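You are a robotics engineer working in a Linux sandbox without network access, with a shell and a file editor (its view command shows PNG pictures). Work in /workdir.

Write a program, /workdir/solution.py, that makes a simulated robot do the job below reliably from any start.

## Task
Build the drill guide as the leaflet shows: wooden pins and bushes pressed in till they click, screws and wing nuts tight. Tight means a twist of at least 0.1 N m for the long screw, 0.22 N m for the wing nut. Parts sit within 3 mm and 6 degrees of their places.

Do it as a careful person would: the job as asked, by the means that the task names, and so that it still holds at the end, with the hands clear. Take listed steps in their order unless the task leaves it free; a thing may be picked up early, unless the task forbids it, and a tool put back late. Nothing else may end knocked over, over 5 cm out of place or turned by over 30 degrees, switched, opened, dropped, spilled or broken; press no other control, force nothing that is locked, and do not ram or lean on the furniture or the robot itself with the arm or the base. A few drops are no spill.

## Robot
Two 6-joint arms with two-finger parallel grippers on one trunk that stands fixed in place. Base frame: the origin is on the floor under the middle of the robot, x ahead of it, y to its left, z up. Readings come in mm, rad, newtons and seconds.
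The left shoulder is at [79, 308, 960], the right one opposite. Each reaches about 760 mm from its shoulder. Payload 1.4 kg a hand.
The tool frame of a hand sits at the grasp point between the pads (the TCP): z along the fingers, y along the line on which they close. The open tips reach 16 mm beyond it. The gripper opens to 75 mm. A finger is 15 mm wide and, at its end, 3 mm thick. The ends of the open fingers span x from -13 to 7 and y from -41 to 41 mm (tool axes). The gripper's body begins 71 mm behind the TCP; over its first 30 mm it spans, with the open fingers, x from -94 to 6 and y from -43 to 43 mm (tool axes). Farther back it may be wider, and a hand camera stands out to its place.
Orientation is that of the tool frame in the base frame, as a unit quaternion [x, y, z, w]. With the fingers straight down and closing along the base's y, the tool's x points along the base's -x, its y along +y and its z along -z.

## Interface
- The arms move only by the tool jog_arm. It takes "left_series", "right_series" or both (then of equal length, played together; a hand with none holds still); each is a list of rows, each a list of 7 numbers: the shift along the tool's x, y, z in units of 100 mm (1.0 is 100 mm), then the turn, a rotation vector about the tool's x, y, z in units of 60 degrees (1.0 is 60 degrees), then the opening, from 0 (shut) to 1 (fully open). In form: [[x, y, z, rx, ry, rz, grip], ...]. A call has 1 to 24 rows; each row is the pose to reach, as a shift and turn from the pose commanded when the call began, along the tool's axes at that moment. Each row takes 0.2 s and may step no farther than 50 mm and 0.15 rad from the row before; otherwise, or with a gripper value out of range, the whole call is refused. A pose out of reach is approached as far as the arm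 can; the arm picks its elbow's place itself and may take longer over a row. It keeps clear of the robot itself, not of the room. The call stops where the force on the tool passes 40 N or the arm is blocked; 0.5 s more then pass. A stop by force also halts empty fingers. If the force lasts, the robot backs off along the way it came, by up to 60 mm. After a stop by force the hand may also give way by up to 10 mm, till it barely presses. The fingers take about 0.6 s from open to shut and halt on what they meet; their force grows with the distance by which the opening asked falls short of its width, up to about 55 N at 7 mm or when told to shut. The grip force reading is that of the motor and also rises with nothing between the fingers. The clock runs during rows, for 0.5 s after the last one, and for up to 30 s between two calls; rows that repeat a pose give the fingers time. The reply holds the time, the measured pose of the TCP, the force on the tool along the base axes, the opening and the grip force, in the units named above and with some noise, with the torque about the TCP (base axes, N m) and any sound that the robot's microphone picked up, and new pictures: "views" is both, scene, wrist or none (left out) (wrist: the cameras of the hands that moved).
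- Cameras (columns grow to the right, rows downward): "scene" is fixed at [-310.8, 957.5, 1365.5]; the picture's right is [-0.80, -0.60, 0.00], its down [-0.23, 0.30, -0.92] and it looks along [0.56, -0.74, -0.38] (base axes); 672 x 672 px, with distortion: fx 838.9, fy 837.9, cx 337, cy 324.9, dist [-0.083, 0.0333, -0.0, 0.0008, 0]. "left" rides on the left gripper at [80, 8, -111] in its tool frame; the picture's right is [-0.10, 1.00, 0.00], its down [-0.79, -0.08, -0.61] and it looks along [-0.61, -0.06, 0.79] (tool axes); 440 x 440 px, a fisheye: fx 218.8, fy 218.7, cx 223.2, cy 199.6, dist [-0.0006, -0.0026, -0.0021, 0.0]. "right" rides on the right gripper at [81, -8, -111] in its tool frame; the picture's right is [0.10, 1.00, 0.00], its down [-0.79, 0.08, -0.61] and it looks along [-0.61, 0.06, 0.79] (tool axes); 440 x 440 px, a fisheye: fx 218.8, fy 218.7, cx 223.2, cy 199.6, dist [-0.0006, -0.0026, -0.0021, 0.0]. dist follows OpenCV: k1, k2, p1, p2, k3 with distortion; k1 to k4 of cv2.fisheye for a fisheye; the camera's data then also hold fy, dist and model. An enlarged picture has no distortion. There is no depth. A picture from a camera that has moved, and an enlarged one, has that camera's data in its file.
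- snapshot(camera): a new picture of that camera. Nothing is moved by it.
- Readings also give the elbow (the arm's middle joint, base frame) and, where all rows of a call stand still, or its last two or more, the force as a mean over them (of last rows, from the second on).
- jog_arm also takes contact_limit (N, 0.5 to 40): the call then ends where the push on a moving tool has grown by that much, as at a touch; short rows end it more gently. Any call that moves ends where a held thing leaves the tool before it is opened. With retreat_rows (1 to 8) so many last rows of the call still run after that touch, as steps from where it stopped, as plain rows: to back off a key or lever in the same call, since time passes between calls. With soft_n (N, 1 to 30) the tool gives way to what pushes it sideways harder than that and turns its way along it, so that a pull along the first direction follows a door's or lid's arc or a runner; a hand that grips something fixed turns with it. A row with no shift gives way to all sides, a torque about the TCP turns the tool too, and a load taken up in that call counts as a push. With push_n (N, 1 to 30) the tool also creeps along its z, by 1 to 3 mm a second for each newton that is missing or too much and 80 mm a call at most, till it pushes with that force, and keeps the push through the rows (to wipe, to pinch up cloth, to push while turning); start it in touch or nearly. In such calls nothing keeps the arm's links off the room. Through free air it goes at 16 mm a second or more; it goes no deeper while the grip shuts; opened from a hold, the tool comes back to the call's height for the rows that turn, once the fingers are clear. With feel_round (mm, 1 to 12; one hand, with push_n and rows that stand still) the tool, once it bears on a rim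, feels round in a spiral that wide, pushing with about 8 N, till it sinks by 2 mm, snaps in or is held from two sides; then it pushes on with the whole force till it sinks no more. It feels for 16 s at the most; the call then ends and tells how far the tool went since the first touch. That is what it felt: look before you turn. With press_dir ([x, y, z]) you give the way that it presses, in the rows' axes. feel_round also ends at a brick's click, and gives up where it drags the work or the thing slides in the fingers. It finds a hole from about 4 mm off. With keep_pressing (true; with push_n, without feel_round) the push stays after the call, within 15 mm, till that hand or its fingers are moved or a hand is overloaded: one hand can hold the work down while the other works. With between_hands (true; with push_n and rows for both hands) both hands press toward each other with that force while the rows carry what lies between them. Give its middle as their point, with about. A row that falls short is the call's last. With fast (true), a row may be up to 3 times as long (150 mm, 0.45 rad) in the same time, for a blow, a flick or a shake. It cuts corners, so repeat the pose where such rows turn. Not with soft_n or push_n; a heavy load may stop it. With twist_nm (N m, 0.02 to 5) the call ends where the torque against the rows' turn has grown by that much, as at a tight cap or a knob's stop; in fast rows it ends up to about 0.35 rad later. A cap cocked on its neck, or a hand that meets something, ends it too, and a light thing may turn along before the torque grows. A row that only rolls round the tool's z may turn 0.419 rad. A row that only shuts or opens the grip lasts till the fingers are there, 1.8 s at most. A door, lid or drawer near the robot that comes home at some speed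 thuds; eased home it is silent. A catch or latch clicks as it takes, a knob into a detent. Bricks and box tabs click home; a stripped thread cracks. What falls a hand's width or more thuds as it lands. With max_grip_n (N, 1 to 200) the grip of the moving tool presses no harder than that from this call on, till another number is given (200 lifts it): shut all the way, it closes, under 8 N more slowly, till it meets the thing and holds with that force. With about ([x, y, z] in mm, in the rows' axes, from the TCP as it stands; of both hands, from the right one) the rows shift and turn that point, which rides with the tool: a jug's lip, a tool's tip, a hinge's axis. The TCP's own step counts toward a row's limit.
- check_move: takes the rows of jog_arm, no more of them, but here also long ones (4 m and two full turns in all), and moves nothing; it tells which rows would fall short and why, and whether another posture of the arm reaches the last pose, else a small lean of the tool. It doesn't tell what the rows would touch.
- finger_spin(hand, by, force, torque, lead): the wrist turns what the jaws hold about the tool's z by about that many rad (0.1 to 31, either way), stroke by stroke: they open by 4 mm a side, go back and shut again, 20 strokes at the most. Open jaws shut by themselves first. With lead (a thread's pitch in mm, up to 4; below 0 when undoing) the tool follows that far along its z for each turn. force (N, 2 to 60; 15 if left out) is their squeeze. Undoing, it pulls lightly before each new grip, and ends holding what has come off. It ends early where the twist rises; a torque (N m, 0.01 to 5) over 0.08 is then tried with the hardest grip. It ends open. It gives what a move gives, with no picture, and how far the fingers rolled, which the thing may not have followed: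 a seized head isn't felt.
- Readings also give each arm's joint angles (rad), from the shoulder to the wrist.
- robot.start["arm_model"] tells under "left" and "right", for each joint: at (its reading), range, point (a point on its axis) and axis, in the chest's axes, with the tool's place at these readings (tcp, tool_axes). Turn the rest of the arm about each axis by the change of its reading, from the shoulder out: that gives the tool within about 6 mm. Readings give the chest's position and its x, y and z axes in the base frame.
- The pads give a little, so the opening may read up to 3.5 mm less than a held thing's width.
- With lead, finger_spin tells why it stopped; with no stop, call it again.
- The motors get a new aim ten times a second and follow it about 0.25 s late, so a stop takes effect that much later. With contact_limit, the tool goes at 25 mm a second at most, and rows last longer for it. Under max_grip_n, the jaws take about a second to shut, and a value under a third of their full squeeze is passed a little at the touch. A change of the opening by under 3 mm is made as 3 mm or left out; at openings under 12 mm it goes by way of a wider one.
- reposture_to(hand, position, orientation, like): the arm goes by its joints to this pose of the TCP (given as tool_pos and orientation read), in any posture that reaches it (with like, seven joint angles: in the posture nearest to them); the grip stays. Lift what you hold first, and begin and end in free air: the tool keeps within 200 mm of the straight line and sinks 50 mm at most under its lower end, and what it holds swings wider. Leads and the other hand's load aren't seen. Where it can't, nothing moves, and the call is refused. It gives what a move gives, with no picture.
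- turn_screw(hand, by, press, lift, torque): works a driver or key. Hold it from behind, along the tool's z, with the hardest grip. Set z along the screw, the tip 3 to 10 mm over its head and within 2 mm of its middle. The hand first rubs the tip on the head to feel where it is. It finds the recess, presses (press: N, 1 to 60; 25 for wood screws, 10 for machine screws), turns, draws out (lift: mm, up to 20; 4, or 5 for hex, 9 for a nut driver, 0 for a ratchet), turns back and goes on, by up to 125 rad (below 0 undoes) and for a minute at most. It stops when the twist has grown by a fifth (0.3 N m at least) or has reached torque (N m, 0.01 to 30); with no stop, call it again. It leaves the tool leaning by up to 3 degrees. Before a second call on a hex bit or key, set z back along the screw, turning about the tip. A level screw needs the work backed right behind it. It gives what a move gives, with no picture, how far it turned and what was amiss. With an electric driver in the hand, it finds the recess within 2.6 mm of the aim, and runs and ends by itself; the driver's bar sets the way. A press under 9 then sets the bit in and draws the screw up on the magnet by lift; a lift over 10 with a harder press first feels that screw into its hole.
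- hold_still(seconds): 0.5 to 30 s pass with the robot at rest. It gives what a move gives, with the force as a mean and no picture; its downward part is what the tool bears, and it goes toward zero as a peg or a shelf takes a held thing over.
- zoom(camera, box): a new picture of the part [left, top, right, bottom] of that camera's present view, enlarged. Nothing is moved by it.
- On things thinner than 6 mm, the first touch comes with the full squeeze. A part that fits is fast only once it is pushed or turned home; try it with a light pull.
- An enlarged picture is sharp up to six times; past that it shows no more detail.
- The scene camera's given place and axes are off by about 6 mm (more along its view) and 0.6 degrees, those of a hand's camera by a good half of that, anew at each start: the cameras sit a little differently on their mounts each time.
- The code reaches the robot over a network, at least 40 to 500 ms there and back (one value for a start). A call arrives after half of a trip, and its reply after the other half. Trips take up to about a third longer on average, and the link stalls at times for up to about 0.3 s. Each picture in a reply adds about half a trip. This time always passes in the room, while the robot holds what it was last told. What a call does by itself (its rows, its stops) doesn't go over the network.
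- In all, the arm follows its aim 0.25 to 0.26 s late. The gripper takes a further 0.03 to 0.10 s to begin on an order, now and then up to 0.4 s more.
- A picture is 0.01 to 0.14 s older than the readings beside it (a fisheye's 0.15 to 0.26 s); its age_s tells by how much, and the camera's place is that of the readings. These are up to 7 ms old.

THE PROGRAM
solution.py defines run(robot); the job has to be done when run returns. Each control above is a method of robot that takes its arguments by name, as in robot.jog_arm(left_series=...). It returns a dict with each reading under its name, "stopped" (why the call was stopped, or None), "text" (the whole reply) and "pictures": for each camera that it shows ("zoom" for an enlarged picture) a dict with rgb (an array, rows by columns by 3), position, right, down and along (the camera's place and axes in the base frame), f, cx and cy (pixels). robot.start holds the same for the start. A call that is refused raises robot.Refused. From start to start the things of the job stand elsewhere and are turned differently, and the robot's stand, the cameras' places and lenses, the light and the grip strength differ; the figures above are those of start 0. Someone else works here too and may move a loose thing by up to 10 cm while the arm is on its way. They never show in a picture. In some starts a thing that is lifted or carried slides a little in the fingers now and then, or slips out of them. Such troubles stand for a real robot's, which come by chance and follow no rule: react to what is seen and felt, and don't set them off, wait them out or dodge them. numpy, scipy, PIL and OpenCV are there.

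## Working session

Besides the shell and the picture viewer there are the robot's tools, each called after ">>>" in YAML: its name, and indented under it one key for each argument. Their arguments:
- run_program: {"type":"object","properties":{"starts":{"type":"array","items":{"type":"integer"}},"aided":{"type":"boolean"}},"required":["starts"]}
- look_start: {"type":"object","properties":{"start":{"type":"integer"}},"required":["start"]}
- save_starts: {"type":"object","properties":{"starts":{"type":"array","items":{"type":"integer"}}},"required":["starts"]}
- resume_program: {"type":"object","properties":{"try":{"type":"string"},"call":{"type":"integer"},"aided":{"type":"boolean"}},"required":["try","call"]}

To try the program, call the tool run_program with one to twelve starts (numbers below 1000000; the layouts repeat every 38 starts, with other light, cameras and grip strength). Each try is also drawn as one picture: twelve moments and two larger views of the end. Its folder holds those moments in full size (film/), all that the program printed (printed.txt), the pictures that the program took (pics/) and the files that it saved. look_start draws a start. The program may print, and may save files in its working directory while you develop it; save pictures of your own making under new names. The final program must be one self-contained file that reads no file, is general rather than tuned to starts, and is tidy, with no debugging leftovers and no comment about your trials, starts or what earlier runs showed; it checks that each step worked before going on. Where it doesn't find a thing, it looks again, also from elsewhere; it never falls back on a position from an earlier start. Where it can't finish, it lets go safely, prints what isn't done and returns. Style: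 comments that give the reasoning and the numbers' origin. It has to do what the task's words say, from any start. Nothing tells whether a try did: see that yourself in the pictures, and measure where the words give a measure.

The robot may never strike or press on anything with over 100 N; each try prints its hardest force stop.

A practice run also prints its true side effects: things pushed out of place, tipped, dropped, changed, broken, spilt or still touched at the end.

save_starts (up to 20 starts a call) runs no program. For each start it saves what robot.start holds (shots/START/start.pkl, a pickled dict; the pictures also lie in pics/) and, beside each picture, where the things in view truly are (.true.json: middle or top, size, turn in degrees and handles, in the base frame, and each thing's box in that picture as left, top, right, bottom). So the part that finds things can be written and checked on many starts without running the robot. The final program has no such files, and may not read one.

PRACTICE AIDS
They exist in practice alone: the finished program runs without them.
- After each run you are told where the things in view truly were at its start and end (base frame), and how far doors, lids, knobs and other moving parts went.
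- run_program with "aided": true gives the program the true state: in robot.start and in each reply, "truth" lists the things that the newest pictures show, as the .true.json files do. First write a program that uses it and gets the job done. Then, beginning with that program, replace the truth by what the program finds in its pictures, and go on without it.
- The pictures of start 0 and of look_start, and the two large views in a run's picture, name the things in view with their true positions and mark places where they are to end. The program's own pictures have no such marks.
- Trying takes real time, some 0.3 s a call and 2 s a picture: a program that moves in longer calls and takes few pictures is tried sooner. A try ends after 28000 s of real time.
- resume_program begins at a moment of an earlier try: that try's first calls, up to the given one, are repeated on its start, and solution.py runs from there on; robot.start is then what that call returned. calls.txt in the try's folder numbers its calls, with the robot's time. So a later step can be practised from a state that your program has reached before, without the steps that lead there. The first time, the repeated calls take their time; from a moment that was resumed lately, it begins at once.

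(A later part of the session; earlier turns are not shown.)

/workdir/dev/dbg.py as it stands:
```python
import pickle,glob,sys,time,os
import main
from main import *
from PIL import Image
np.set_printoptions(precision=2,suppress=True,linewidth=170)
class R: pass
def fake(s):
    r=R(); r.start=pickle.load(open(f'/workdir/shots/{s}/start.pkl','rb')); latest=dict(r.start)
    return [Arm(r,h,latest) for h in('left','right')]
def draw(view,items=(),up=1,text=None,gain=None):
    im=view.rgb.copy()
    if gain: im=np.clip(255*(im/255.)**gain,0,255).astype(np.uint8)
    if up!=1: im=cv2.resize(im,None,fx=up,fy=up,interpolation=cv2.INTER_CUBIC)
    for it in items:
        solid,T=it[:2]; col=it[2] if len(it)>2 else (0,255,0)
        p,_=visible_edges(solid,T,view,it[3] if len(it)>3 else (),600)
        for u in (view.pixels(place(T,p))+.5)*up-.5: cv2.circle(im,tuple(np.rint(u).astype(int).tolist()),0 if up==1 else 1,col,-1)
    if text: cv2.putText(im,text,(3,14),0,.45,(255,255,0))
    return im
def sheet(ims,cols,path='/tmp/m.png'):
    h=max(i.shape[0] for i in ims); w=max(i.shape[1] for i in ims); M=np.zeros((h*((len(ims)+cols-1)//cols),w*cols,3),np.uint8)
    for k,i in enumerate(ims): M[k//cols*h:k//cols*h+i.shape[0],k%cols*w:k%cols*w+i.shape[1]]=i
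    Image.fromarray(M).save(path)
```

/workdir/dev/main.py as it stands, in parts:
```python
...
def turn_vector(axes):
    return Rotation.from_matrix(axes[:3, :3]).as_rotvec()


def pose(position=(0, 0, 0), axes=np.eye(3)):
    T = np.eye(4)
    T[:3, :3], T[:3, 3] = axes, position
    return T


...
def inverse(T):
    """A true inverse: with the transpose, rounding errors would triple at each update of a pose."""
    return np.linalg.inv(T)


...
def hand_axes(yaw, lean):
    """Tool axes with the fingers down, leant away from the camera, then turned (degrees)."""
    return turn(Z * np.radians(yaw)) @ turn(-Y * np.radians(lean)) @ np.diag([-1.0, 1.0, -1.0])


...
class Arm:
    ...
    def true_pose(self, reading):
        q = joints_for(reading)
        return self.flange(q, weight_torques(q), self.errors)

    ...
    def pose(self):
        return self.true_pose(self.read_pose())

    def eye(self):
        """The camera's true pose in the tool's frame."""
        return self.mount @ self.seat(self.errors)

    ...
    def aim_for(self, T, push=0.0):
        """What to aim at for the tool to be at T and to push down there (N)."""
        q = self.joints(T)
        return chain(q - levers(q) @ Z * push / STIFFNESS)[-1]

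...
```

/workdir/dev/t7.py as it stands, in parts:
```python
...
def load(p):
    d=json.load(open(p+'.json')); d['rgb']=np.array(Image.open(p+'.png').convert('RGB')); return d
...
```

```bash
cd /workdir; cat runs/054_start1/log.txt | cut -c1-230 | head -150
```

```text
  NOTE [871] plan blue bush [336.4 306.3 753.9] 7 [(0.4, 'l', 15, True)]
872 jog_arm r n=24 [47.3, 257.8, -160.6, 7.5, 5.9, 98.6, 20.0] {} -> t=1521.2 p=[375.5, -266.2, 971.1] F=[4.1, 1.5, 0.9] T=[-0.03, 0.01, 0.0] w=20.1/0.1 {"right joints allow a turn about the tool's z of": [2.618, -1.571], 'stops s
873 jog_arm r n=11 [89.1, 21.0, -13.8, 3.1, -0.0, 37.1, 20.0] {} -> t=1524.1 p=[290.0, -301.2, 980.5] F=[2.4, 1.1, 1.2] T=[0.0, 0.03, 0.06] w=20.1/0.1 {"right joints allow a turn about the tool's z of": [2.094, -2.094], 'stops so 
874 jog_arm l n=23 [35.1, -67.5, 197.7, 13.5, -10.1, 83.3, 28.0] {} -> t=1529.3 p=[242.8, 308.0, 791.5] F=[1.4, 1.3, 0.6] T=[0.01, 0.05, 0.04] w=28.4/0.2 {"left joints allow a turn about the tool's z of": [0.349, -3.491], 'stops s
875 zoom l
  NOTE [875] look blue bush 0.78 [ 0.6 -5.7 -0. ] 0.00 #0
  NOTE [875] plan blue bush [337.  300.6 753.9] 0 [(0.9, 'l', 21, True)]
876 jog_arm l n=24 [-27.0, 38.7, 1.8, -33.3, 12.1, -133.9, 28.0] {} -> t=1535.8 p=[283.5, 284.1, 794.2] F=[0.1, 2.1, 0.7] T=[-0.05, -0.01, -0.04] w=28.4/0.1 {"left joints allow a turn about the tool's z of": [3.316, -1.047], 'stop
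877 jog_arm l n=13 [19.7, 38.8, 8.3, -2.3, -8.6, -42.9, 28.0] {} -> t=1539.0 p=[240.6, 293.1, 791.2] F=[2.3, 1.4, -1.4] T=[0.01, 0.02, -0.03] w=28.4/0.0 {"left joints allow a turn about the tool's z of": [3.665, -0.175], 'stops so
878 zoom l
  NOTE [878] look blue bush 0.76 [-1.2  7.5  0.9] 0.00 #1
879 jog_arm l n=6 [-0.8, -0.0, 19.6, -0.0, 0.0, 0.0, 28.0] {} -> t=1541.3 p=[238.5, 299.8, 773.8] F=[-3.1, -1.1, 2.2] T=[-0.02, 0.04, 0.05] w=28.4/0.1 {"left joints allow a turn about the tool's z of": [3.665, -0.175], 'stops so f
880 jog_arm l n=3 [-2.0, 3.2, 0.8, -0.6, -0.6, 0.3, 28.0] {} -> t=1542.5 p=[234.5, 302.2, 773.4] F=[-0.8, -0.8, 0.0] T=[0.0, -0.01, 0.0] w=28.4/0.1 {"left joints allow a turn about the tool's z of": [3.491, -0.175], 'stops so far'
  NOTE [880] lower [-0.  -0.1 -4.3] 0.00
881 jog_arm l n=2 [1.2, -0.1, 2.8, -0.0, 0.0, 0.0, 28.0] {} -> t=1543.6 p=[234.7, 302.2, 771.0] F=[-0.3, -1.1, 0.9] T=[-0.02, 0.0, -0.01] w=28.4/0.1 {"left joints allow a turn about the tool's z of": [3.491, -0.175], 'stops so far
  NOTE [881] lower [-0.3 -0.1 -2. ] 0.45
882 jog_arm l n=2 [1.0, 0.1, 2.5, -0.0, 0.0, 0.0, 28.0] {} -> t=1544.6 p=[234.8, 302.7, 767.5] F=[-0.1, -0.1, 1.9] T=[0.0, 0.03, 0.05] w=28.4/0.0 {"left joints allow a turn about the tool's z of": [0.873, -0.175], 'stops so far': 
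  NOTE [882] lower [-0.4 -0.6  1.2] 1.00
883 jog_arm l n=3 [0.0, 0.0, 0.0, 0.0, 0.0, 0.0, 0.0] {} -> t=1546.0 p=[234.6, 302.4, 767.4] F=[-0.2, 0.3, 1.0] T=[0.02, 0.01, -0.01] w=16.5/54.7 {"left joints allow a turn about the tool's z of": [0.873, -0.175], 'stops so far': 
  NOTE [883] grip 16.50 18 [-0.1 -0.4  1.4] [ 0.3  0.2 -0. ]
884 jog_arm l n=9 [-8.7, -2.4, -27.3, 0.4, 0.0, -0.2, 0.0] {} -> t=1548.5 p=[236.7, 302.0, 793.5] F=[0.2, -0.5, -1.4] T=[0.0, -0.04, -0.01] w=16.5/55.2 {"left joints allow a turn about the tool's z of": [3.665, -0.175], 'stops so 
  NOTE [884] state e6a call 884
885 jog_arm l n=24 [172.6, -200.5, -123.7, 22.1, 2.1, 57.4, 0.0] {} -> t=1554.0 p=[458.8, 117.1, 844.1] F=[-5.7, 3.4, -1.4] T=[-0.02, -0.07, 0.04] w=16.5/55.2 {"left joints allow a turn about the tool's z of": [3.142, -1.047], 'st
886 jog_arm l n=15 [40.7, -128.1, -14.9, 11.5, -3.3, 31.8, 0.0] {} -> t=1557.6 p=[494.0, -13.6, 845.4] F=[-0.1, -0.9, 0.1] T=[0.0, 0.0, 0.09] w=16.5/54.7 {"left joints allow a turn about the tool's z of": [2.793, -1.396], 'stops s
887 snapshot l
888 zoom l
  NOTE [888] in hand blue bush 0.74 [ 4.1 -0.4 -0.2] [-0.5 -1.9 -0. ] #2
  NOTE [888] work blue bush 0.79 [-2.6 -2.5 -4.3] 0.63 #3
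889 jog_arm l n=6 [10.1, -2.5, 10.9, -0.4, 1.9, 0.0, 0.0] {} -> t=1560.0 p=[489.2, -15.5, 831.5] F=[-0.5, 1.1, 0.0] T=[0.04, -0.02, -0.01] w=16.5/55.0 {"left joints allow a turn about the tool's z of": [2.793, -1.396], 'stops so f
  NOTE [889] lower [-6.6 -2.9 -5.5] 0.00
890 jog_arm l n=2 [2.8, -1.9, 2.1, 0.4, 0.3, 0.1, 0.0] {} -> t=1561.1 p=[486.8, -17.0, 828.0] F=[-3.7, 3.1, -0.3] T=[-0.02, -0.02, -0.01] w=16.5/55.2 {"left joints allow a turn about the tool's z of": [2.793, -1.396], 'stops so fa
  NOTE [890] lower [-4.2 -1.5 -2. ] -0.15
891 jog_arm l n=2 [2.8, -1.0, 2.2, 0.2, 0.4, 0.1, 0.0] {} -> t=1562.1 p=[484.8, -19.5, 826.5] F=[1.2, -0.7, 0.9] T=[0.05, -0.01, -0.04] w=16.5/54.9 {"left joints allow a turn about the tool's z of": [2.793, -1.396], 'stops so far'
  NOTE [891] lower [-2.1  0.9 -0.5] 0.90
892 jog_arm l n=2 [2.3, 0.6, 2.4, -0.1, 0.3, 0.1, 0.0] {} -> t=1563.2 p=[483.8, -17.5, 821.1] F=[-7.2, 5.2, -0.5] T=[-0.02, -0.08, 0.0] w=16.5/55.1 {"left joints allow a turn about the tool's z of": [2.793, -1.396], 'stops so far'
  NOTE [892] lower [-1.  -1.2  4.9] -0.50
893 jog_arm l n=2 [2.2, -0.8, 4.5, 0.1, 0.1, 0.0, 0.0] {} -> t=1564.2 p=[483.1, -19.2, 820.7] F=[7.5, -5.5, 0.7] T=[0.09, 0.0, -0.06] w=16.5/55.0 {"left joints allow a turn about the tool's z of": [2.793, -1.396], 'stops so far': 
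  NOTE [893] lower [-0.2  0.5  5.3] 0.70
894 jog_arm l n=2 [1.7, 0.3, 4.7, -0.1, 0.0, 0.0, 0.0] {} -> t=1565.2 p=[483.1, -18.6, 814.8] F=[0.1, -0.3, 0.3] T=[0.06, 0.0, 0.02] w=16.5/54.5 {"left joints allow a turn about the tool's z of": [2.793, -1.396], 'stops so far': '
  NOTE [894] lower [-0.  -0.3 11.1] 0.30
  NOTE [894] felt 11.03 0.30
895 jog_arm l n=4 [-14.8, 2.5, -3.6, -0.5, -1.2, -0.4, 0.0] {} -> t=1566.7 p=[486.0, -16.6, 818.5] F=[-5.5, 4.3, -1.3] T=[0.01, -0.03, 0.04] w=16.5/55.2 {"left joints allow a turn about the tool's z of": [2.793, -1.396], 'stops so
896 zoom l
  NOTE [896] in hand blue bush 0.42 [ 0.9  0.1 -0.3] [ 0.6 -1.9 -0.1] #4
  NOTE [896] work blue bush 0.90 [3.3 2.4 0.1] 0.55 #5
897 jog_arm l n=3 [-5.2, 0.3, 1.7, 0.0, -1.1, -0.4, 0.0] {} -> t=1568.2 p=[486.5, -16.5, 818.5] F=[-6.3, 3.3, -1.4] T=[0.03, -0.01, 0.02] w=16.5/55.2 {"left joints allow a turn about the tool's z of": [2.793, -1.396], 'stops so fa
898 jog_arm l n=3 [-4.7, 0.3, 1.6, 0.0, -1.0, -0.4, 0.0] {} -> t=1569.4 p=[486.6, -16.4, 817.2] F=[-4.9, 2.0, 0.7] T=[0.07, 0.05, 0.02] w=16.5/55.2 {"left joints allow a turn about the tool's z of": [2.793, -1.396], 'stops so far'
899 jog_arm l n=3 [-4.7, 0.2, 1.6, 0.0, -1.0, -0.4, 0.0] {} -> t=1570.6 p=[486.8, -16.3, 816.7] F=[-1.3, -2.2, 1.6] T=[0.09, 0.06, 0.01] w=16.5/54.9 {"left joints allow a turn about the tool's z of": [2.793, -1.396], 'stops so far
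  NOTE [899] lower [ 5.5  0.  -1.3] 0.00
900 jog_arm l n=2 [-0.7, 0.1, 3.4, 0.0, -0.4, -0.1, 0.0] {} -> t=1571.7 p=[487.1, -16.2, 816.3] F=[-7.4, 3.1, 0.9] T=[0.02, -0.03, 0.0] w=16.5/54.3 {"left joints allow a turn about the tool's z of": [2.793, -1.396], 'stops so far'
  NOTE [900] lower [ 5.2 -0.1 -0.9] -0.35
901 jog_arm l n=2 [-0.6, 0.0, 3.4, 0.0, -0.4, -0.1, 0.0] {} -> t=1572.7 p=[487.1, -16.2, 815.3] F=[-8.6, 3.5, 1.0] T=[0.03, 0.01, 0.05] w=16.5/55.5 {"left joints allow a turn about the tool's z of": [2.793, -1.396], 'stops so far'
  NOTE [901] lower [ 5.3 -0.1  0.1] 0.00
902 jog_arm l n=2 [-0.6, -0.0, 3.4, 0.0, -0.4, -0.1, 0.0] {} -> t=1573.7 p=[487.3, -15.8, 813.9] F=[-0.8, -1.9, 5.3] T=[-0.04, 0.07, 0.03] w=16.5/55.0 {"left joints allow a turn about the tool's z of": [2.793, -1.396], 'stops so f
  NOTE [902] lower [ 5.1 -0.6  1.4] 4.30
  NOTE [902] hop [-5.1  0.6 -1.4] 0.37
903 jog_arm l n=4 [13.5, 2.2, -15.3, 0.5, 6.2, 1.4, 0.0] {} -> t=1575.2 p=[487.2, -15.7, 815.3] F=[-3.6, 2.6, 0.3] T=[0.03, -0.1, 0.06] w=16.5/55.0 {"left joints allow a turn about the tool's z of": [2.793, -1.396], 'stops so far'
904 zoom l
  NOTE [904] in hand blue bush 0.34 [ 0.   0.1 -0. ] [ 0.1 -0.2 -0. ] #6
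  NOTE [904] work blue bush 0.85 [ 0.8 -0.5  0.1] 0.45 #7
905 jog_arm l n=3 [-4.5, -0.5, 1.3, 0.2, -1.0, -0.3, 0.0] {} -> t=1576.7 p=[487.4, -15.7, 815.2] F=[-6.5, 3.4, -1.1] T=[-0.03, -0.04, 0.03] w=16.5/54.9 {"left joints allow a turn about the tool's z of": [2.793, -1.396], 'stops so 
906 jog_arm l n=3 [-4.4, -0.5, 1.2, 0.2, -0.9, -0.3, 0.0] {} -> t=1577.9 p=[487.6, -15.4, 814.9] F=[-11.7, 6.6, -1.4] T=[-0.01, -0.06, 0.0] w=16.5/54.8 {"left joints allow a turn about the tool's z of": [2.793, -1.396], 'stops so 
907 jog_arm l n=3 [-4.3, -0.9, 1.2, 0.2, -0.9, -0.3, 0.0] {} -> t=1579.1 p=[487.9, -15.5, 815.4] F=[0.3, -2.2, 1.7] T=[0.04, 0.01, 0.04] w=16.5/54.7 {"left joints allow a turn about the tool's z of": [2.793, -1.396], 'stops so far
  NOTE [907] lower [ 4.9 -1.   0.3] 0.00
908 jog_arm l n=2 [-0.8, -0.6, 3.4, 0.2, -0.4, -0.1, 0.0] {} -> t=1580.2 p=[488.1, -15.5, 814.4] F=[-1.7, -2.9, 0.5] T=[0.05, 0.04, 0.03] w=16.5/54.9 {"left joints allow a turn about the tool's z of": [2.793, -1.396], 'stops so fa
  NOTE [908] lower [ 4.7 -1.   1.3] -0.60
909 jog_arm l n=2 [-0.8, -0.6, 3.3, 0.2, -0.4, -0.1, 0.0] {} -> t=1581.2 p=[488.2, -15.5, 814.0] F=[-2.2, -0.8, 1.4] T=[0.01, -0.06, -0.01] w=16.5/55.3 {"left joints allow a turn about the tool's z of": [2.793, -1.396], 'stops so 
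  NOTE [909] lower [ 4.7 -1.1  1.7] 0.00
910 jog_arm l n=2 [-0.7, -0.6, 3.3, 0.2, -0.4, -0.1, 0.0] {} -> t=1582.2 p=[488.4, -15.8, 813.8] F=[0.7, -3.9, 3.1] T=[0.0, 0.17, 0.02] w=16.5/55.6 {"left joints allow a turn about the tool's z of": [2.793, -1.396], 'stops so far'
  NOTE [910] lower [ 4.7 -0.9  1.8] 1.70
911 jog_arm l n=2 [-0.7, -0.5, 3.4, 0.1, -0.4, -0.1, 0.0] {} -> t=1583.2 p=[488.4, -15.8, 813.4] F=[-7.5, 3.0, 2.3] T=[-0.04, 0.05, 0.03] w=16.5/54.5 {"left joints allow a turn about the tool's z of": [2.793, -1.396], 'stops so fa
  NOTE [911] lower [ 4.7 -0.9  2.2] 0.90
912 jog_arm l n=2 [-0.7, -0.5, 3.3, 0.1, -0.4, -0.1, 0.0] {} -> t=1584.3 p=[488.5, -15.8, 813.2] F=[-9.2, 3.2, 2.5] T=[-0.01, 0.14, 0.03] w=16.5/54.8 {"left joints allow a turn about the tool's z of": [2.793, -1.396], 'stops so fa
  NOTE [912] lower [ 4.6 -0.9  2.4] 1.10
913 jog_arm l n=2 [-0.7, -0.5, 3.3, 0.1, -0.4, -0.1, 0.0] {} -> t=1585.3 p=[488.7, -15.9, 813.1] F=[-1.0, -2.3, 7.2] T=[0.03, 0.06, -0.02] w=16.5/54.9 {"left joints allow a turn about the tool's z of": [2.793, -1.396], 'stops so f
  NOTE [913] lower [ 4.4 -0.8  2.5] 5.80
  NOTE [913] hop [-4.4  0.8 -2.5] 1.06
914 jog_arm l n=4 [15.9, 4.8, -24.9, -1.4, 5.5, 1.8, 0.0] {} -> t=1586.8 p=[487.8, -16.1, 814.9] F=[-4.2, 3.3, 0.1] T=[0.01, -0.04, 0.04] w=16.5/54.6 {"left joints allow a turn about the tool's z of": [2.793, -1.396], 'stops so fa
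915 zoom l
  NOTE [915] in hand blue bush 0.31 [ 0.3  0.3 -0.1] [ 1.  -0.8 -0.2] #8
  NOTE [915] work blue bush 0.85 [0.5 0.  0.1] 0.31 #9
916 jog_arm l n=3 [-4.4, -0.1, 1.2, 0.1, -0.9, -0.3, 0.0] {} -> t=1588.2 p=[488.0, -15.9, 815.0] F=[-6.1, 2.2, -2.3] T=[0.0, -0.07, -0.05] w=16.5/55.1 {"left joints allow a turn about the tool's z of": [2.793, -1.396], 'stops so f
917 jog_arm l n=3 [-4.2, -0.2, 1.2, 0.1, -0.9, -0.3, 0.0] {} -> t=1589.5 p=[488.2, -15.9, 815.0] F=[1.3, -2.9, -0.2] T=[-0.01, 0.06, 0.01] w=16.5/54.8 {"left joints allow a turn about the tool's z of": [2.793, -1.396], 'stops so f
918 jog_arm l n=3 [-4.0, -0.2, 1.1, 0.1, -0.9, -0.3, 0.0] {} -> t=1590.7 p=[488.3, -15.8, 814.5] F=[-15.1, 9.5, -1.0] T=[-0.06, -0.06, 0.01] w=16.5/54.1 {"left joints allow a turn about the tool's z of": [2.793, -1.396], 'stops so
  NOTE [918] lower [ 4.8 -0.4  1.3] 0.00
919 jog_arm l n=2 [-0.8, -0.2, 3.4, 0.1, -0.4, -0.1, 0.0] {} -> t=1591.8 p=[488.3, -15.6, 813.9] F=[-13.2, 6.6, -1.1] T=[-0.02, -0.09, 0.05] w=16.5/54.8 {"left joints allow a turn about the tool's z of": [2.793, -1.396], 'stops so
  NOTE [919] lower [ 5.  -0.8  1.9] -0.05
920 jog_arm l n=2 [-0.8, -0.4, 3.4, 0.1, -0.4, -0.1, 0.0] {} -> t=1592.8 p=[488.6, -15.7, 814.0] F=[0.9, -2.2, 2.8] T=[0.06, 0.09, -0.03] w=16.5/54.7 {"left joints allow a turn about the tool's z of": [2.793, -1.396], 'stops so fa
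  NOTE [920] lower [ 4.7 -0.7  1.8] 3.80
  NOTE [920] hop [-4.7  0.7 -1.8] 0.85
921 jog_arm l n=4 [13.5, 1.4, -10.8, 0.5, 4.3, 0.8, 0.0] {} -> t=1594.3 p=[488.1, -15.5, 815.5] F=[3.4, -3.1, 1.5] T=[0.05, -0.07, 0.03] w=16.5/55.2 {"left joints allow a turn about the tool's z of": [2.793, -1.396], 'stops so far
922 zoom l
  NOTE [922] in hand blue bush 0.37 [ 0.5  0.2 -0.2] [ 0.9 -1.3 -0.1] #10
  NOTE [922] work blue bush 0.86 [ 0.1 -0.2  0. ] 0.20 #11
923 jog_arm l n=3 [-4.3, -0.8, 1.2, 0.2, -0.9, -0.3, 0.0] {} -> t=1595.8 p=[488.3, -15.6, 815.4] F=[-7.0, 4.0, -2.2] T=[0.0, -0.12, 0.02] w=16.5/55.2 {"left joints allow a turn about the tool's z of": [2.793, -1.396], 'stops so fa
924 jog_arm l n=3 [-4.1, -0.6, 1.1, 0.2, -0.9, -0.3, 0.0] {} -> t=1597.0 p=[488.6, -15.6, 815.4] F=[-6.3, 3.0, -2.4] T=[0.02, -0.05, -0.03] w=16.5/54.4 {"left joints allow a turn about the tool's z of": [2.793, -1.396], 'stops so 
925 jog_arm l n=3 [-3.8, -0.6, 1.0, 0.2, -0.8, -0.3, 0.0] {} -> t=1598.2 p=[488.9, -15.6, 815.6] F=[2.4, -4.7, 0.0] T=[0.07, 0.01, 0.03] w=16.5/54.9 {"left joints allow a turn about the tool's z of": [2.793, -1.396], 'stops so far
  NOTE [925] lower [ 4.3 -0.8  0.3] 0.00
926 jog_arm l n=2 [-0.9, -0.4, 3.4, 0.1, -0.4, -0.1, 0.0] {} -> t=1599.3 p=[489.0, -15.6, 815.2] F=[-5.4, 2.0, -0.7] T=[0.02, 0.02, 0.03] w=16.5/55.4 {"left joints allow a turn about the tool's z of": [2.793, -1.396], 'stops so fa
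  NOTE [926] lower [ 4.2 -0.8  0.7] -0.35
927 jog_arm l n=2 [-0.8, -0.4, 3.3, 0.1, -0.4, -0.1, 0.0] {} -> t=1600.3 p=[489.1, -15.8, 813.6] F=[-1.0, -2.2, 3.2] T=[0.06, 0.02, 0.03] w=16.5/55.3 {"left joints allow a turn about the tool's z of": [2.793, -1.396], 'stops so fa
  NOTE [927] lower [ 4.3 -0.7  2.3] 3.20
  NOTE [927] hop [-4.3  0.7 -2.3] 1.52
  NOTE [927] lower [ 4.3 -0.7  2.3] 3.20
928 jog_arm l n=2 [9.4, 4.6, 9.9, -1.1, 1.6, 0.3, 0.0] {} -> t=1601.3 p=[488.9, -15.7, 813.3] F=[-2.5, -1.6, 3.1] T=[0.07, -0.01, -0.01] w=16.5/54.5 {"left joints allow a turn about the tool's z of": [2.793, -1.396], 'stops so far
  NOTE [928] lower [ 4.5 -0.9  2.6] 3.10
929 jog_arm l n=2 [9.2, 4.4, 9.8, -1.1, 1.6, 0.3, 0.0] {} -> t=1602.4 p=[488.5, -15.6, 812.9] F=[0.3, -1.7, 8.5] T=[0.08, 0.0, 0.03] w=16.5/55.0 {"left joints allow a turn about the tool's z of": [2.793, -1.396], 'stops so far': '
  NOTE [929] lower [ 5.  -1.1  3. ] 8.50
930 zoom l
  NOTE [930] pushed [-5.   1.1 -3. ] 0.84 #12
931 jog_arm l n=4 [-3.5, -5.1, -30.6, 2.2, 1.6, 0.2, 0.0] {} -> t=1604.0 p=[490.1, -15.4, 822.5] F=[-5.8, 3.9, 0.3] T=[-0.01, -0.02, 0.01] w=16.5/55.3 {"left joints allow a turn about the tool's z of": [2.793, -1.396], 'stops so f
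932 zoom l
  NOTE [932] in hand blue bush 0.40 [ 0.4 -0.2 -0.2] [-0.4 -1.   0.1] #13
  NOTE [932] work blue bush 0.91 [-0.  -0.3 -0. ] 0.06 #14
933 jog_arm l n=3 [-2.4, -0.9, 0.7, 0.2, -0.5, -0.1, 0.0] {} -> t=1605.5 p=[490.5, -15.5, 822.8] F=[3.6, -3.7, 1.7] T=[0.1, 0.0, 0.04] w=16.5/55.4 {"left joints allow a turn about the tool's z of": [2.793, -1.396], 'stops so far':
934 jog_arm l n=3 [-2.0, -0.8, 0.5, 0.2, -0.4, -0.1, 0.0] {} -> t=1606.8 p=[490.6, -15.5, 822.6] F=[2.6, -3.5, 1.9] T=[0.02, 0.05, 0.01] w=16.5/55.2 {"left joints allow a turn about the tool's z of": [2.793, -1.396], 'stops so far
935 jog_arm l n=3 [-1.9, -0.8, 0.5, 0.2, -0.4, -0.1, 0.0] {} -> t=1608.0 p=[491.1, -15.6, 822.7] F=[-4.6, 2.7, 1.5] T=[0.05, 0.02, 0.05] w=16.5/55.2 {"left joints allow a turn about the tool's z of": [2.793, -1.396], 'stops so far
  NOTE [935] lower [ 1.7 -0.8 -6.7] 0.00
936 jog_arm l n=2 [-0.2, -0.3, 3.2, 0.1, -0.2, -0.1, 0.0] {} -> t=1609.0 p=[491.2, -15.7, 822.7] F=[2.5, -4.1, 4.7] T=[0.06, 0.06, 0.06] w=16.5/55.7 {"left joints allow a turn about the tool's z of": [2.793, -1.396], 'stops so far
  NOTE [936] lower [ 1.6 -0.7 -6.7] 1.60
937 jog_arm l n=2 [-0.2, -0.3, 3.2, 0.1, -0.2, -0.1, 0.0] {} -> t=1610.1 p=[490.5, -15.9, 821.8] F=[3.0, -3.3, 4.2] T=[0.08, 0.11, 0.08] w=16.5/55.0 {"left joints allow a turn about the tool's z of": [2.793, -1.396], 'stops so far
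  NOTE [937] lower [ 2.4 -0.6 -5.8] 0.00
938 jog_arm l n=2 [-0.7, -0.2, 3.3, 0.1, -0.3, -0.1, 0.0] {} -> t=1611.1 p=[490.6, -15.8, 821.5] F=[-4.9, 1.5, 3.2] T=[0.05, 0.04, -0.03] w=16.5/54.6 {"left joints allow a turn about the tool's z of": [2.793, -1.396], 'stops so fa
  NOTE [938] lower [ 2.4 -0.7 -5.5] -1.00
939 jog_arm l n=2 [-0.6, -0.3, 3.3, 0.1, -0.3, -0.1, 0.0] {} -> t=1612.1 p=[490.8, -15.8, 821.3] F=[-6.9, 3.3, 4.5] T=[0.03, 0.01, 0.01] w=16.5/55.3 {"left joints allow a turn about the tool's z of": [2.618, -1.396], 'stops so far
  NOTE [939] lower [ 2.  -0.6 -5.3] 0.30
940 jog_arm l n=2 [-0.4, -0.2, 3.2, 0.1, -0.3, -0.1, 0.0] {} -> t=1613.2 p=[490.9, -16.2, 821.4] F=[3.4, -2.9, 9.5] T=[0.04, 0.03, 0.01] w=16.5/54.7 {"left joints allow a turn about the tool's z of": [2.793, -1.396], 'stops so far
  NOTE [940] lower [ 2.1 -0.3 -5.4] 5.30
  NOTE [940] hop [-2.1  0.3  5.4] -6.72
941 jog_arm l n=4 [8.4, 3.9, -18.4, -1.5, 3.9, 1.1, 0.0] {} -> t=1614.8 p=[496.8, -18.3, 823.9] F=[8.5, -7.5, 0.5] T=[0.05, 0.07, -0.04] w=16.5/55.3 {"left joints allow a turn about the tool's z of": [0.175, -1.396], 'stops so far
942 zoom l
  NOTE [942] in hand blue bush 0.41 [ 0.8 -0.2 -0.2] [-1.  -1.5  0.1] #15
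  NOTE [942] work blue bush 0.86 [ 0.7 -0.5 -0.1] -0.11 #16
943 jog_arm l n=3 [3.5, 1.5, -1.0, -0.4, 0.8, 0.2, 0.0] {} -> t=1616.3 p=[495.4, -16.5, 823.4] F=[2.1, -2.5, 0.7] T=[-0.04, 0.04, -0.02] w=16.5/55.3 {"left joints allow a turn about the tool's z of": [0.175, -1.396], 'stops so far
944 jog_arm l n=3 [2.2, -0.1, -0.6, -0.0, 0.5, 0.1, 0.0] {} -> t=1617.5 p=[494.6, -17.4, 823.5] F=[2.9, -3.1, 1.4] T=[0.01, -0.01, -0.01] w=16.5/54.9 {"left joints allow a turn about the tool's z of": [0.175, -1.396], 'stops so fa
945 jog_arm l n=3 [1.5, 0.6, -0.4, -0.1, 0.3, 0.1, 0.0] {} -> t=1618.8 p=[491.0, -15.0, 823.6] F=[-3.2, 3.0, -0.8] T=[-0.06, -0.06, -0.02] w=16.5/54.7 {"left joints allow a turn about the tool's z of": [0.175, -1.396], 'stops so f
  NOTE [945] lower [ 1.7 -1.6 -7.5] 0.00
946 jog_arm l n=2 [-0.5, -1.0, 3.2, 0.2, -0.3, -0.1, 0.0] {} -> t=1619.8 p=[490.5, -15.7, 823.0] F=[-5.3, 4.4, 2.1] T=[0.0, -0.03, -0.01] w=16.5/55.4 {"left joints allow a turn about the tool's z of": [0.175, -1.396], 'stops so fa
  NOTE [946] lower [ 2.2 -1.  -6.9] 1.45
947 jog_arm l n=2 [-0.8, -0.5, 3.3, 0.1, -0.3, -0.1, 0.0] {} -> t=1620.8 p=[490.9, -15.4, 823.2] F=[3.7, -1.9, 4.1] T=[-0.01, -0.01, 0.01] w=16.5/55.4 {"left joints allow a turn about the tool's z of": [0.349, -1.396], 'stops so f
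  NOTE [947] lower [ 1.9 -1.3 -7.1] 2.00
948 jog_arm l n=2 [2.7, 1.5, 3.7, -0.4, 0.5, 0.1, 0.0] {} -> t=1621.9 p=[491.0, -14.7, 822.7] F=[-2.6, 1.9, 2.8] T=[-0.02, -0.02, 0.03] w=16.5/55.2 {"left joints allow a turn about the tool's z of": [0.349, -1.396], 'stops so far'
  NOTE [948] lower [ 2.  -2.2 -6.6] 0.70
949 jog_arm l n=2 [-0.7, -1.4, 3.3, 0.3, -0.3, -0.1, 0.0] {} -> t=1622.9 p=[491.5, -15.0, 823.1] F=[6.1, -5.6, 6.6] T=[0.1, 0.09, 0.01] w=16.5/55.5 {"left joints allow a turn about the tool's z of": [0.524, -1.396], 'stops so far'
  NOTE [949] lower [ 1.5 -1.9 -7. ] 4.50
  NOTE [949] hop [-1.5  1.9  7. ] -8.14
950 jog_arm l n=5 [-10.4, -5.8, -14.6, 1.6, -2.1, -0.3, 0.0] {} -> t=1624.6 p=[498.3, -19.6, 825.1] F=[0.5, 0.0, 0.1] T=[0.02, 0.05, -0.03] w=16.5/54.4 {"left joints allow a turn about the tool's z of": [0.175, -1.396], 'stops so 
951 jog_arm l n=3 [0.0, 0.0, 0.0, 0.0, 0.0, 0.0, 30.0] {} -> t=1626.0 p=[499.0, -20.6, 826.9] F=[-3.5, 2.2, -0.5] T=[0.02, 0.0, -0.01] w=30.4/0.0 {"left joints allow a turn about the tool's z of": [0.175, -1.396], 'stops so far': 
952 jog_arm l n=4 [-6.8, 0.7, -8.8, -0.3, -0.1, -0.1, 30.0] {} -> t=1627.5 p=[502.7, -21.6, 837.5] F=[-2.3, 2.8, 0.0] T=[-0.06, -0.02, 0.0] w=30.4/0.0 {"left joints allow a turn about the tool's z of": [0.0, -1.396], 'stops so far
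  NOTE [952] set 6 False
```

View /workdir/runs/054_start1/m.png

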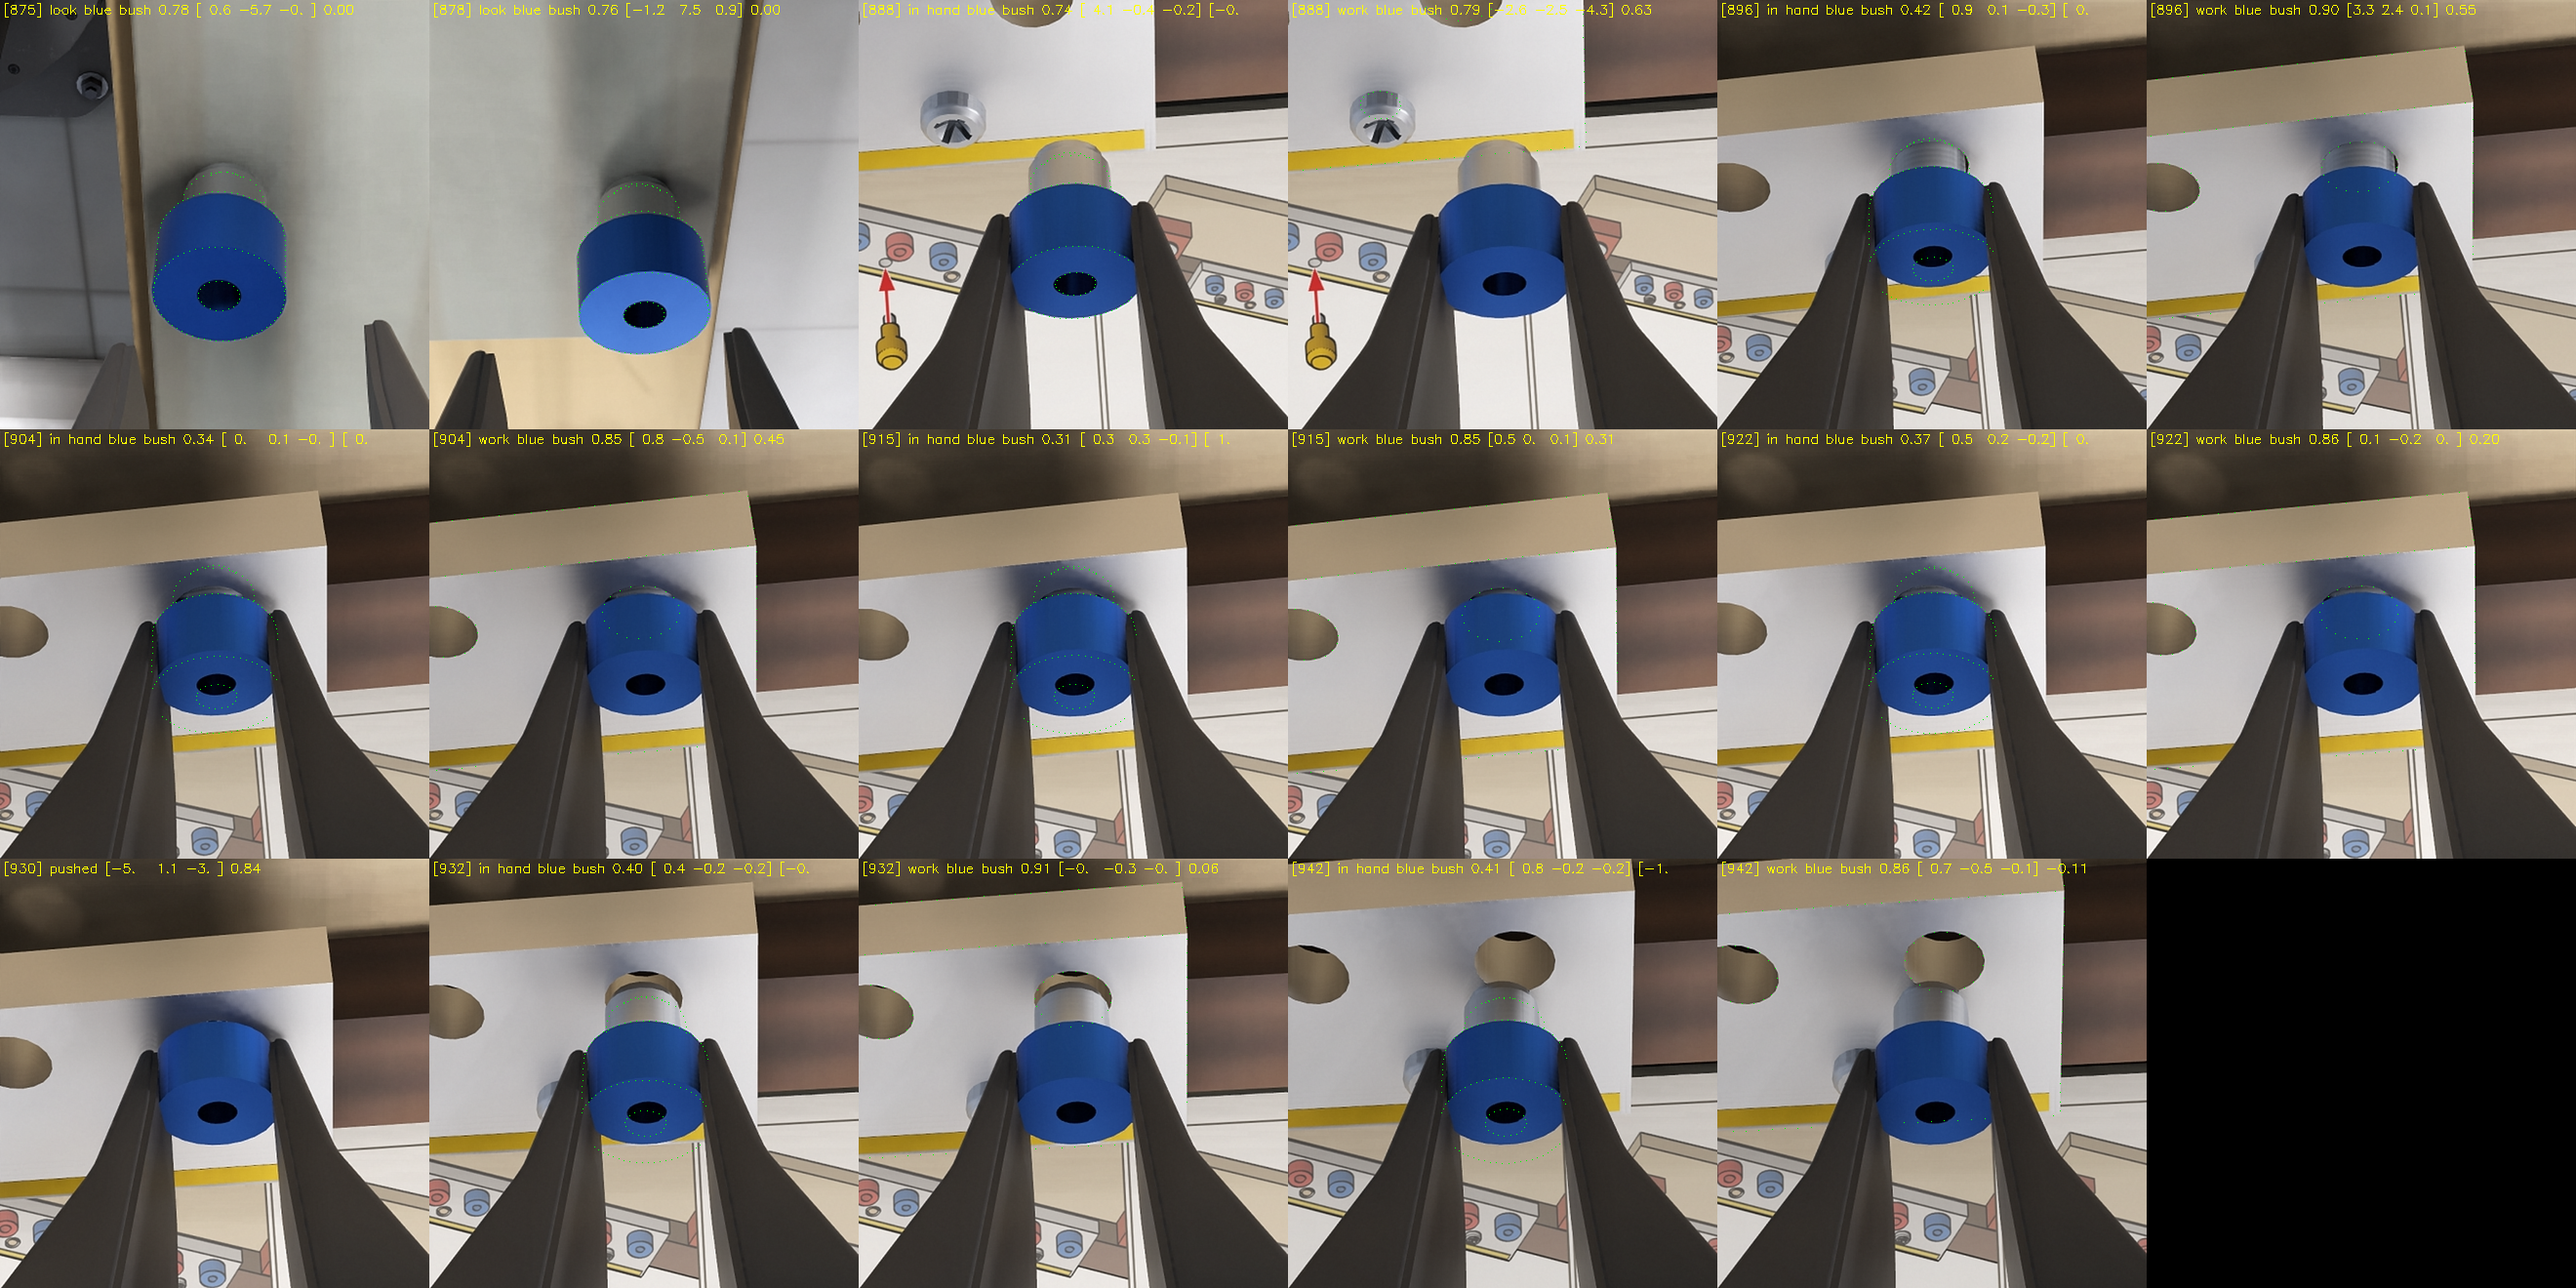

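```bash
cd /workdir; grep -h "NOTE.*\(work\|look\|felt\|in hand\)" runs/050_start1/log.txt runs/051_start1/log.txt | head -40; cat > dev/t12.py <<'EOF'
from ex import *
np.set_printoptions(precision=3)
old=pickle.load(open('../runs/049_start1/d5.pk','rb'))['cell']; new=pickle.load(open('../runs/014_start1/found2.pk','rb'))['cell']
for a,b in zip(old.arms,new.arms):
    print(a.errors); print(b.errors)
    for T in (pose((597,-16,815),hand_axes(-40,21)),pose((337,305,790),hand_axes(-90,21)),pose((450,0,850),hand_axes(0,15))):
        rd=a.aim_for(T); A,B=a.true_pose(rd),b.true_pose(rd)
        print((B-A)[:3,3],(B@b.eye()-A@a.eye())[:3,3],np.degrees(turn_vector(inverse(A@a.eye())@B@b.eye())))
EOF
cd dev; python t12.py; ls ../runs/054_start1/pics | head -20
```

```text
  NOTE [875] look blue bush 0.82 [ 1.3 -4.5  1.1] 0.00 #0
  NOTE [878] look blue bush 0.79 [-1.7  3.3  2. ] 0.00 #1
  NOTE [889] in hand blue bush 0.72 [ 0.8 -0.2  1.6] [-1.1  0.2 -0.1] #2
  NOTE [889] work blue bush 0.81 [-2.4 -2.2 -3.4] 0.57 #3
  NOTE [895] felt -1.16 2.50
  NOTE [897] in hand blue bush 0.73 [ 0.8 -0.   0. ] [ 0.  -0.8  0. ] #4
  NOTE [897] work blue bush 0.88 [1.7 0.5 0.1] 0.17 #5
  NOTE [911] in hand blue bush 0.75 [-0.1  0.   0. ] [ 0.2 -0.  -0.1] #7
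  NOTE [911] work blue bush 0.92 [0.9 1.8 0.1] 0.44 #8
  NOTE [930] work blue bush 0.80 [-0.2  1.5 -0.2] 0.26 #10
  NOTE [948] work blue bush 0.82 [ 1.1 -0.9 -0.2] 0.07 #13
  NOTE [950] look red bush 0.79 [-1.4  0.5  1.6] 0.00 #15
  NOTE [962] in hand red bush 0.78 [ 0.8 -0.2  4. ] [-1.   0.   0.1] #16
  NOTE [962] work red bush 0.79 [-1.7 -0.9  1.4] 0.04 #17
  NOTE [968] felt -1.83 4.00
  NOTE [970] in hand red bush 0.76 [1.  0.1 0.1] [ 0.2 -1.  -0.1] #18
  NOTE [970] work red bush 0.83 [0.9 0.  0.1] 0.36 #19
  NOTE [979] in hand red bush 0.76 [0.1 0.  0. ] [ 0.1 -0.3 -0.1] #20
  NOTE [979] work red bush 0.88 [ 0.2 -1.   0.1] 0.24 #21
  NOTE [989] in hand red bush 0.76 [-0.2  0.  -0. ] [ 0.1  0.2 -0.1] #23
  NOTE [989] work red bush 0.88 [ 0.  -0.9  0.1] 0.06 #24
  NOTE [1003] in hand red bush 0.77 [0.1 0.  0. ] [ 0.  -0.1 -0. ] #26
  NOTE [1003] work red bush 0.86 [-0.1  0.7  0.1] 0.32 #27
  NOTE [1012] in hand red bush 0.75 [0. 0. 0.] [ 0.  -0.1 -0.1] #29
  NOTE [1012] work red bush 0.87 [ 0.3 -0.6  0.1] 0.14 #30
  NOTE [1025] in hand red bush 0.76 [-0.   0.1 -0. ] [ 0.2  0.  -0.1] #32
  NOTE [1025] work red bush 0.88 [0.1 0.1 0.1] 0.06 #33
  NOTE [889] in hand blue bush 0.72 [ 0.9 -0.2  1.5] [-1.1  0.2 -0.1] #0
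  NOTE [889] work blue bush 0.81 [-2.2 -1.9 -3.2] 0.62 #1
  NOTE [893] felt -1.33 2.70
  NOTE [895] in hand blue bush 0.74 [ 0.8 -0.1  0. ] [-0.  -0.8 -0. ] #2
  NOTE [895] work blue bush 0.90 [1.1 0.2 0.1] 0.17 #3
  NOTE [904] in hand blue bush 0.73 [0. 0. 0.] [ 0.2 -0.1 -0. ] #4
  NOTE [904] work blue bush 0.92 [1.3 1.9 0.1] 0.47 #5
[105.289   1.437  11.265  -0.008  -0.016   0.03   -0.038   0.008  -0.022   0.      0.002   0.002   0.013   0.028  -0.      0.132  -5.486   0.298  -0.003  -0.001   0.001]
[105.385   0.988   9.031  -0.009  -0.025   0.034  -0.042   0.01   -0.024   0.      0.002   0.003   0.009   0.018  -0.      0.677  -3.49   -0.523   0.002  -0.005   0.001]
[-0.314 -0.382 -2.701] [ 0.014 -0.475 -0.625] [ 0.216 -0.097  0.006]
[-0.259 -0.385 -1.929] [-0.254 -0.898  0.492] [ 0.387 -0.055  0.173]
[-0.361 -0.037 -2.169] [ 0.006  0.265 -0.36 ] [ 0.097 -0.156 -0.062]
[113.419   0.99    2.906   0.003  -0.024  -0.004   0.026  -0.017  -0.014   0.      0.001   0.006   0.009   0.049  -0.      2.479  -5.121  -0.949   0.002  -0.     -0.002]
[113.326   1.031   0.742   0.003  -0.028  -0.004   0.024  -0.017  -0.016   0.      0.001   0.007   0.006   0.037  -0.      2.747  -3.053  -1.902   0.007  -0.003  -0.001]
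[-0.003 -0.445 -1.983] [ 0.254 -0.418  0.171] [ 0.204 -0.089  0.034]
[ 0.082 -0.172 -1.832] [ 0.339 -0.386  0.387] [ 0.238 -0.116 -0.019]
[-0.091 -0.404 -1.981] [ 0.278 -0.295  0.091] [ 0.175 -0.06   0.056]
1001_zoom.json
1001_zoom.png
1010_zoom.json
1010_zoom.png
1012_zoom.json
1012_zoom.png
1022_zoom.json
1022_zoom.png
950_zoom.json
950_zoom.png
954_zoom.json
954_zoom.png
957_zoom.json
957_zoom.png
966_left.json
966_left.png
967_zoom.json
967_zoom.png
975_zoom.json
975_zoom.png
```

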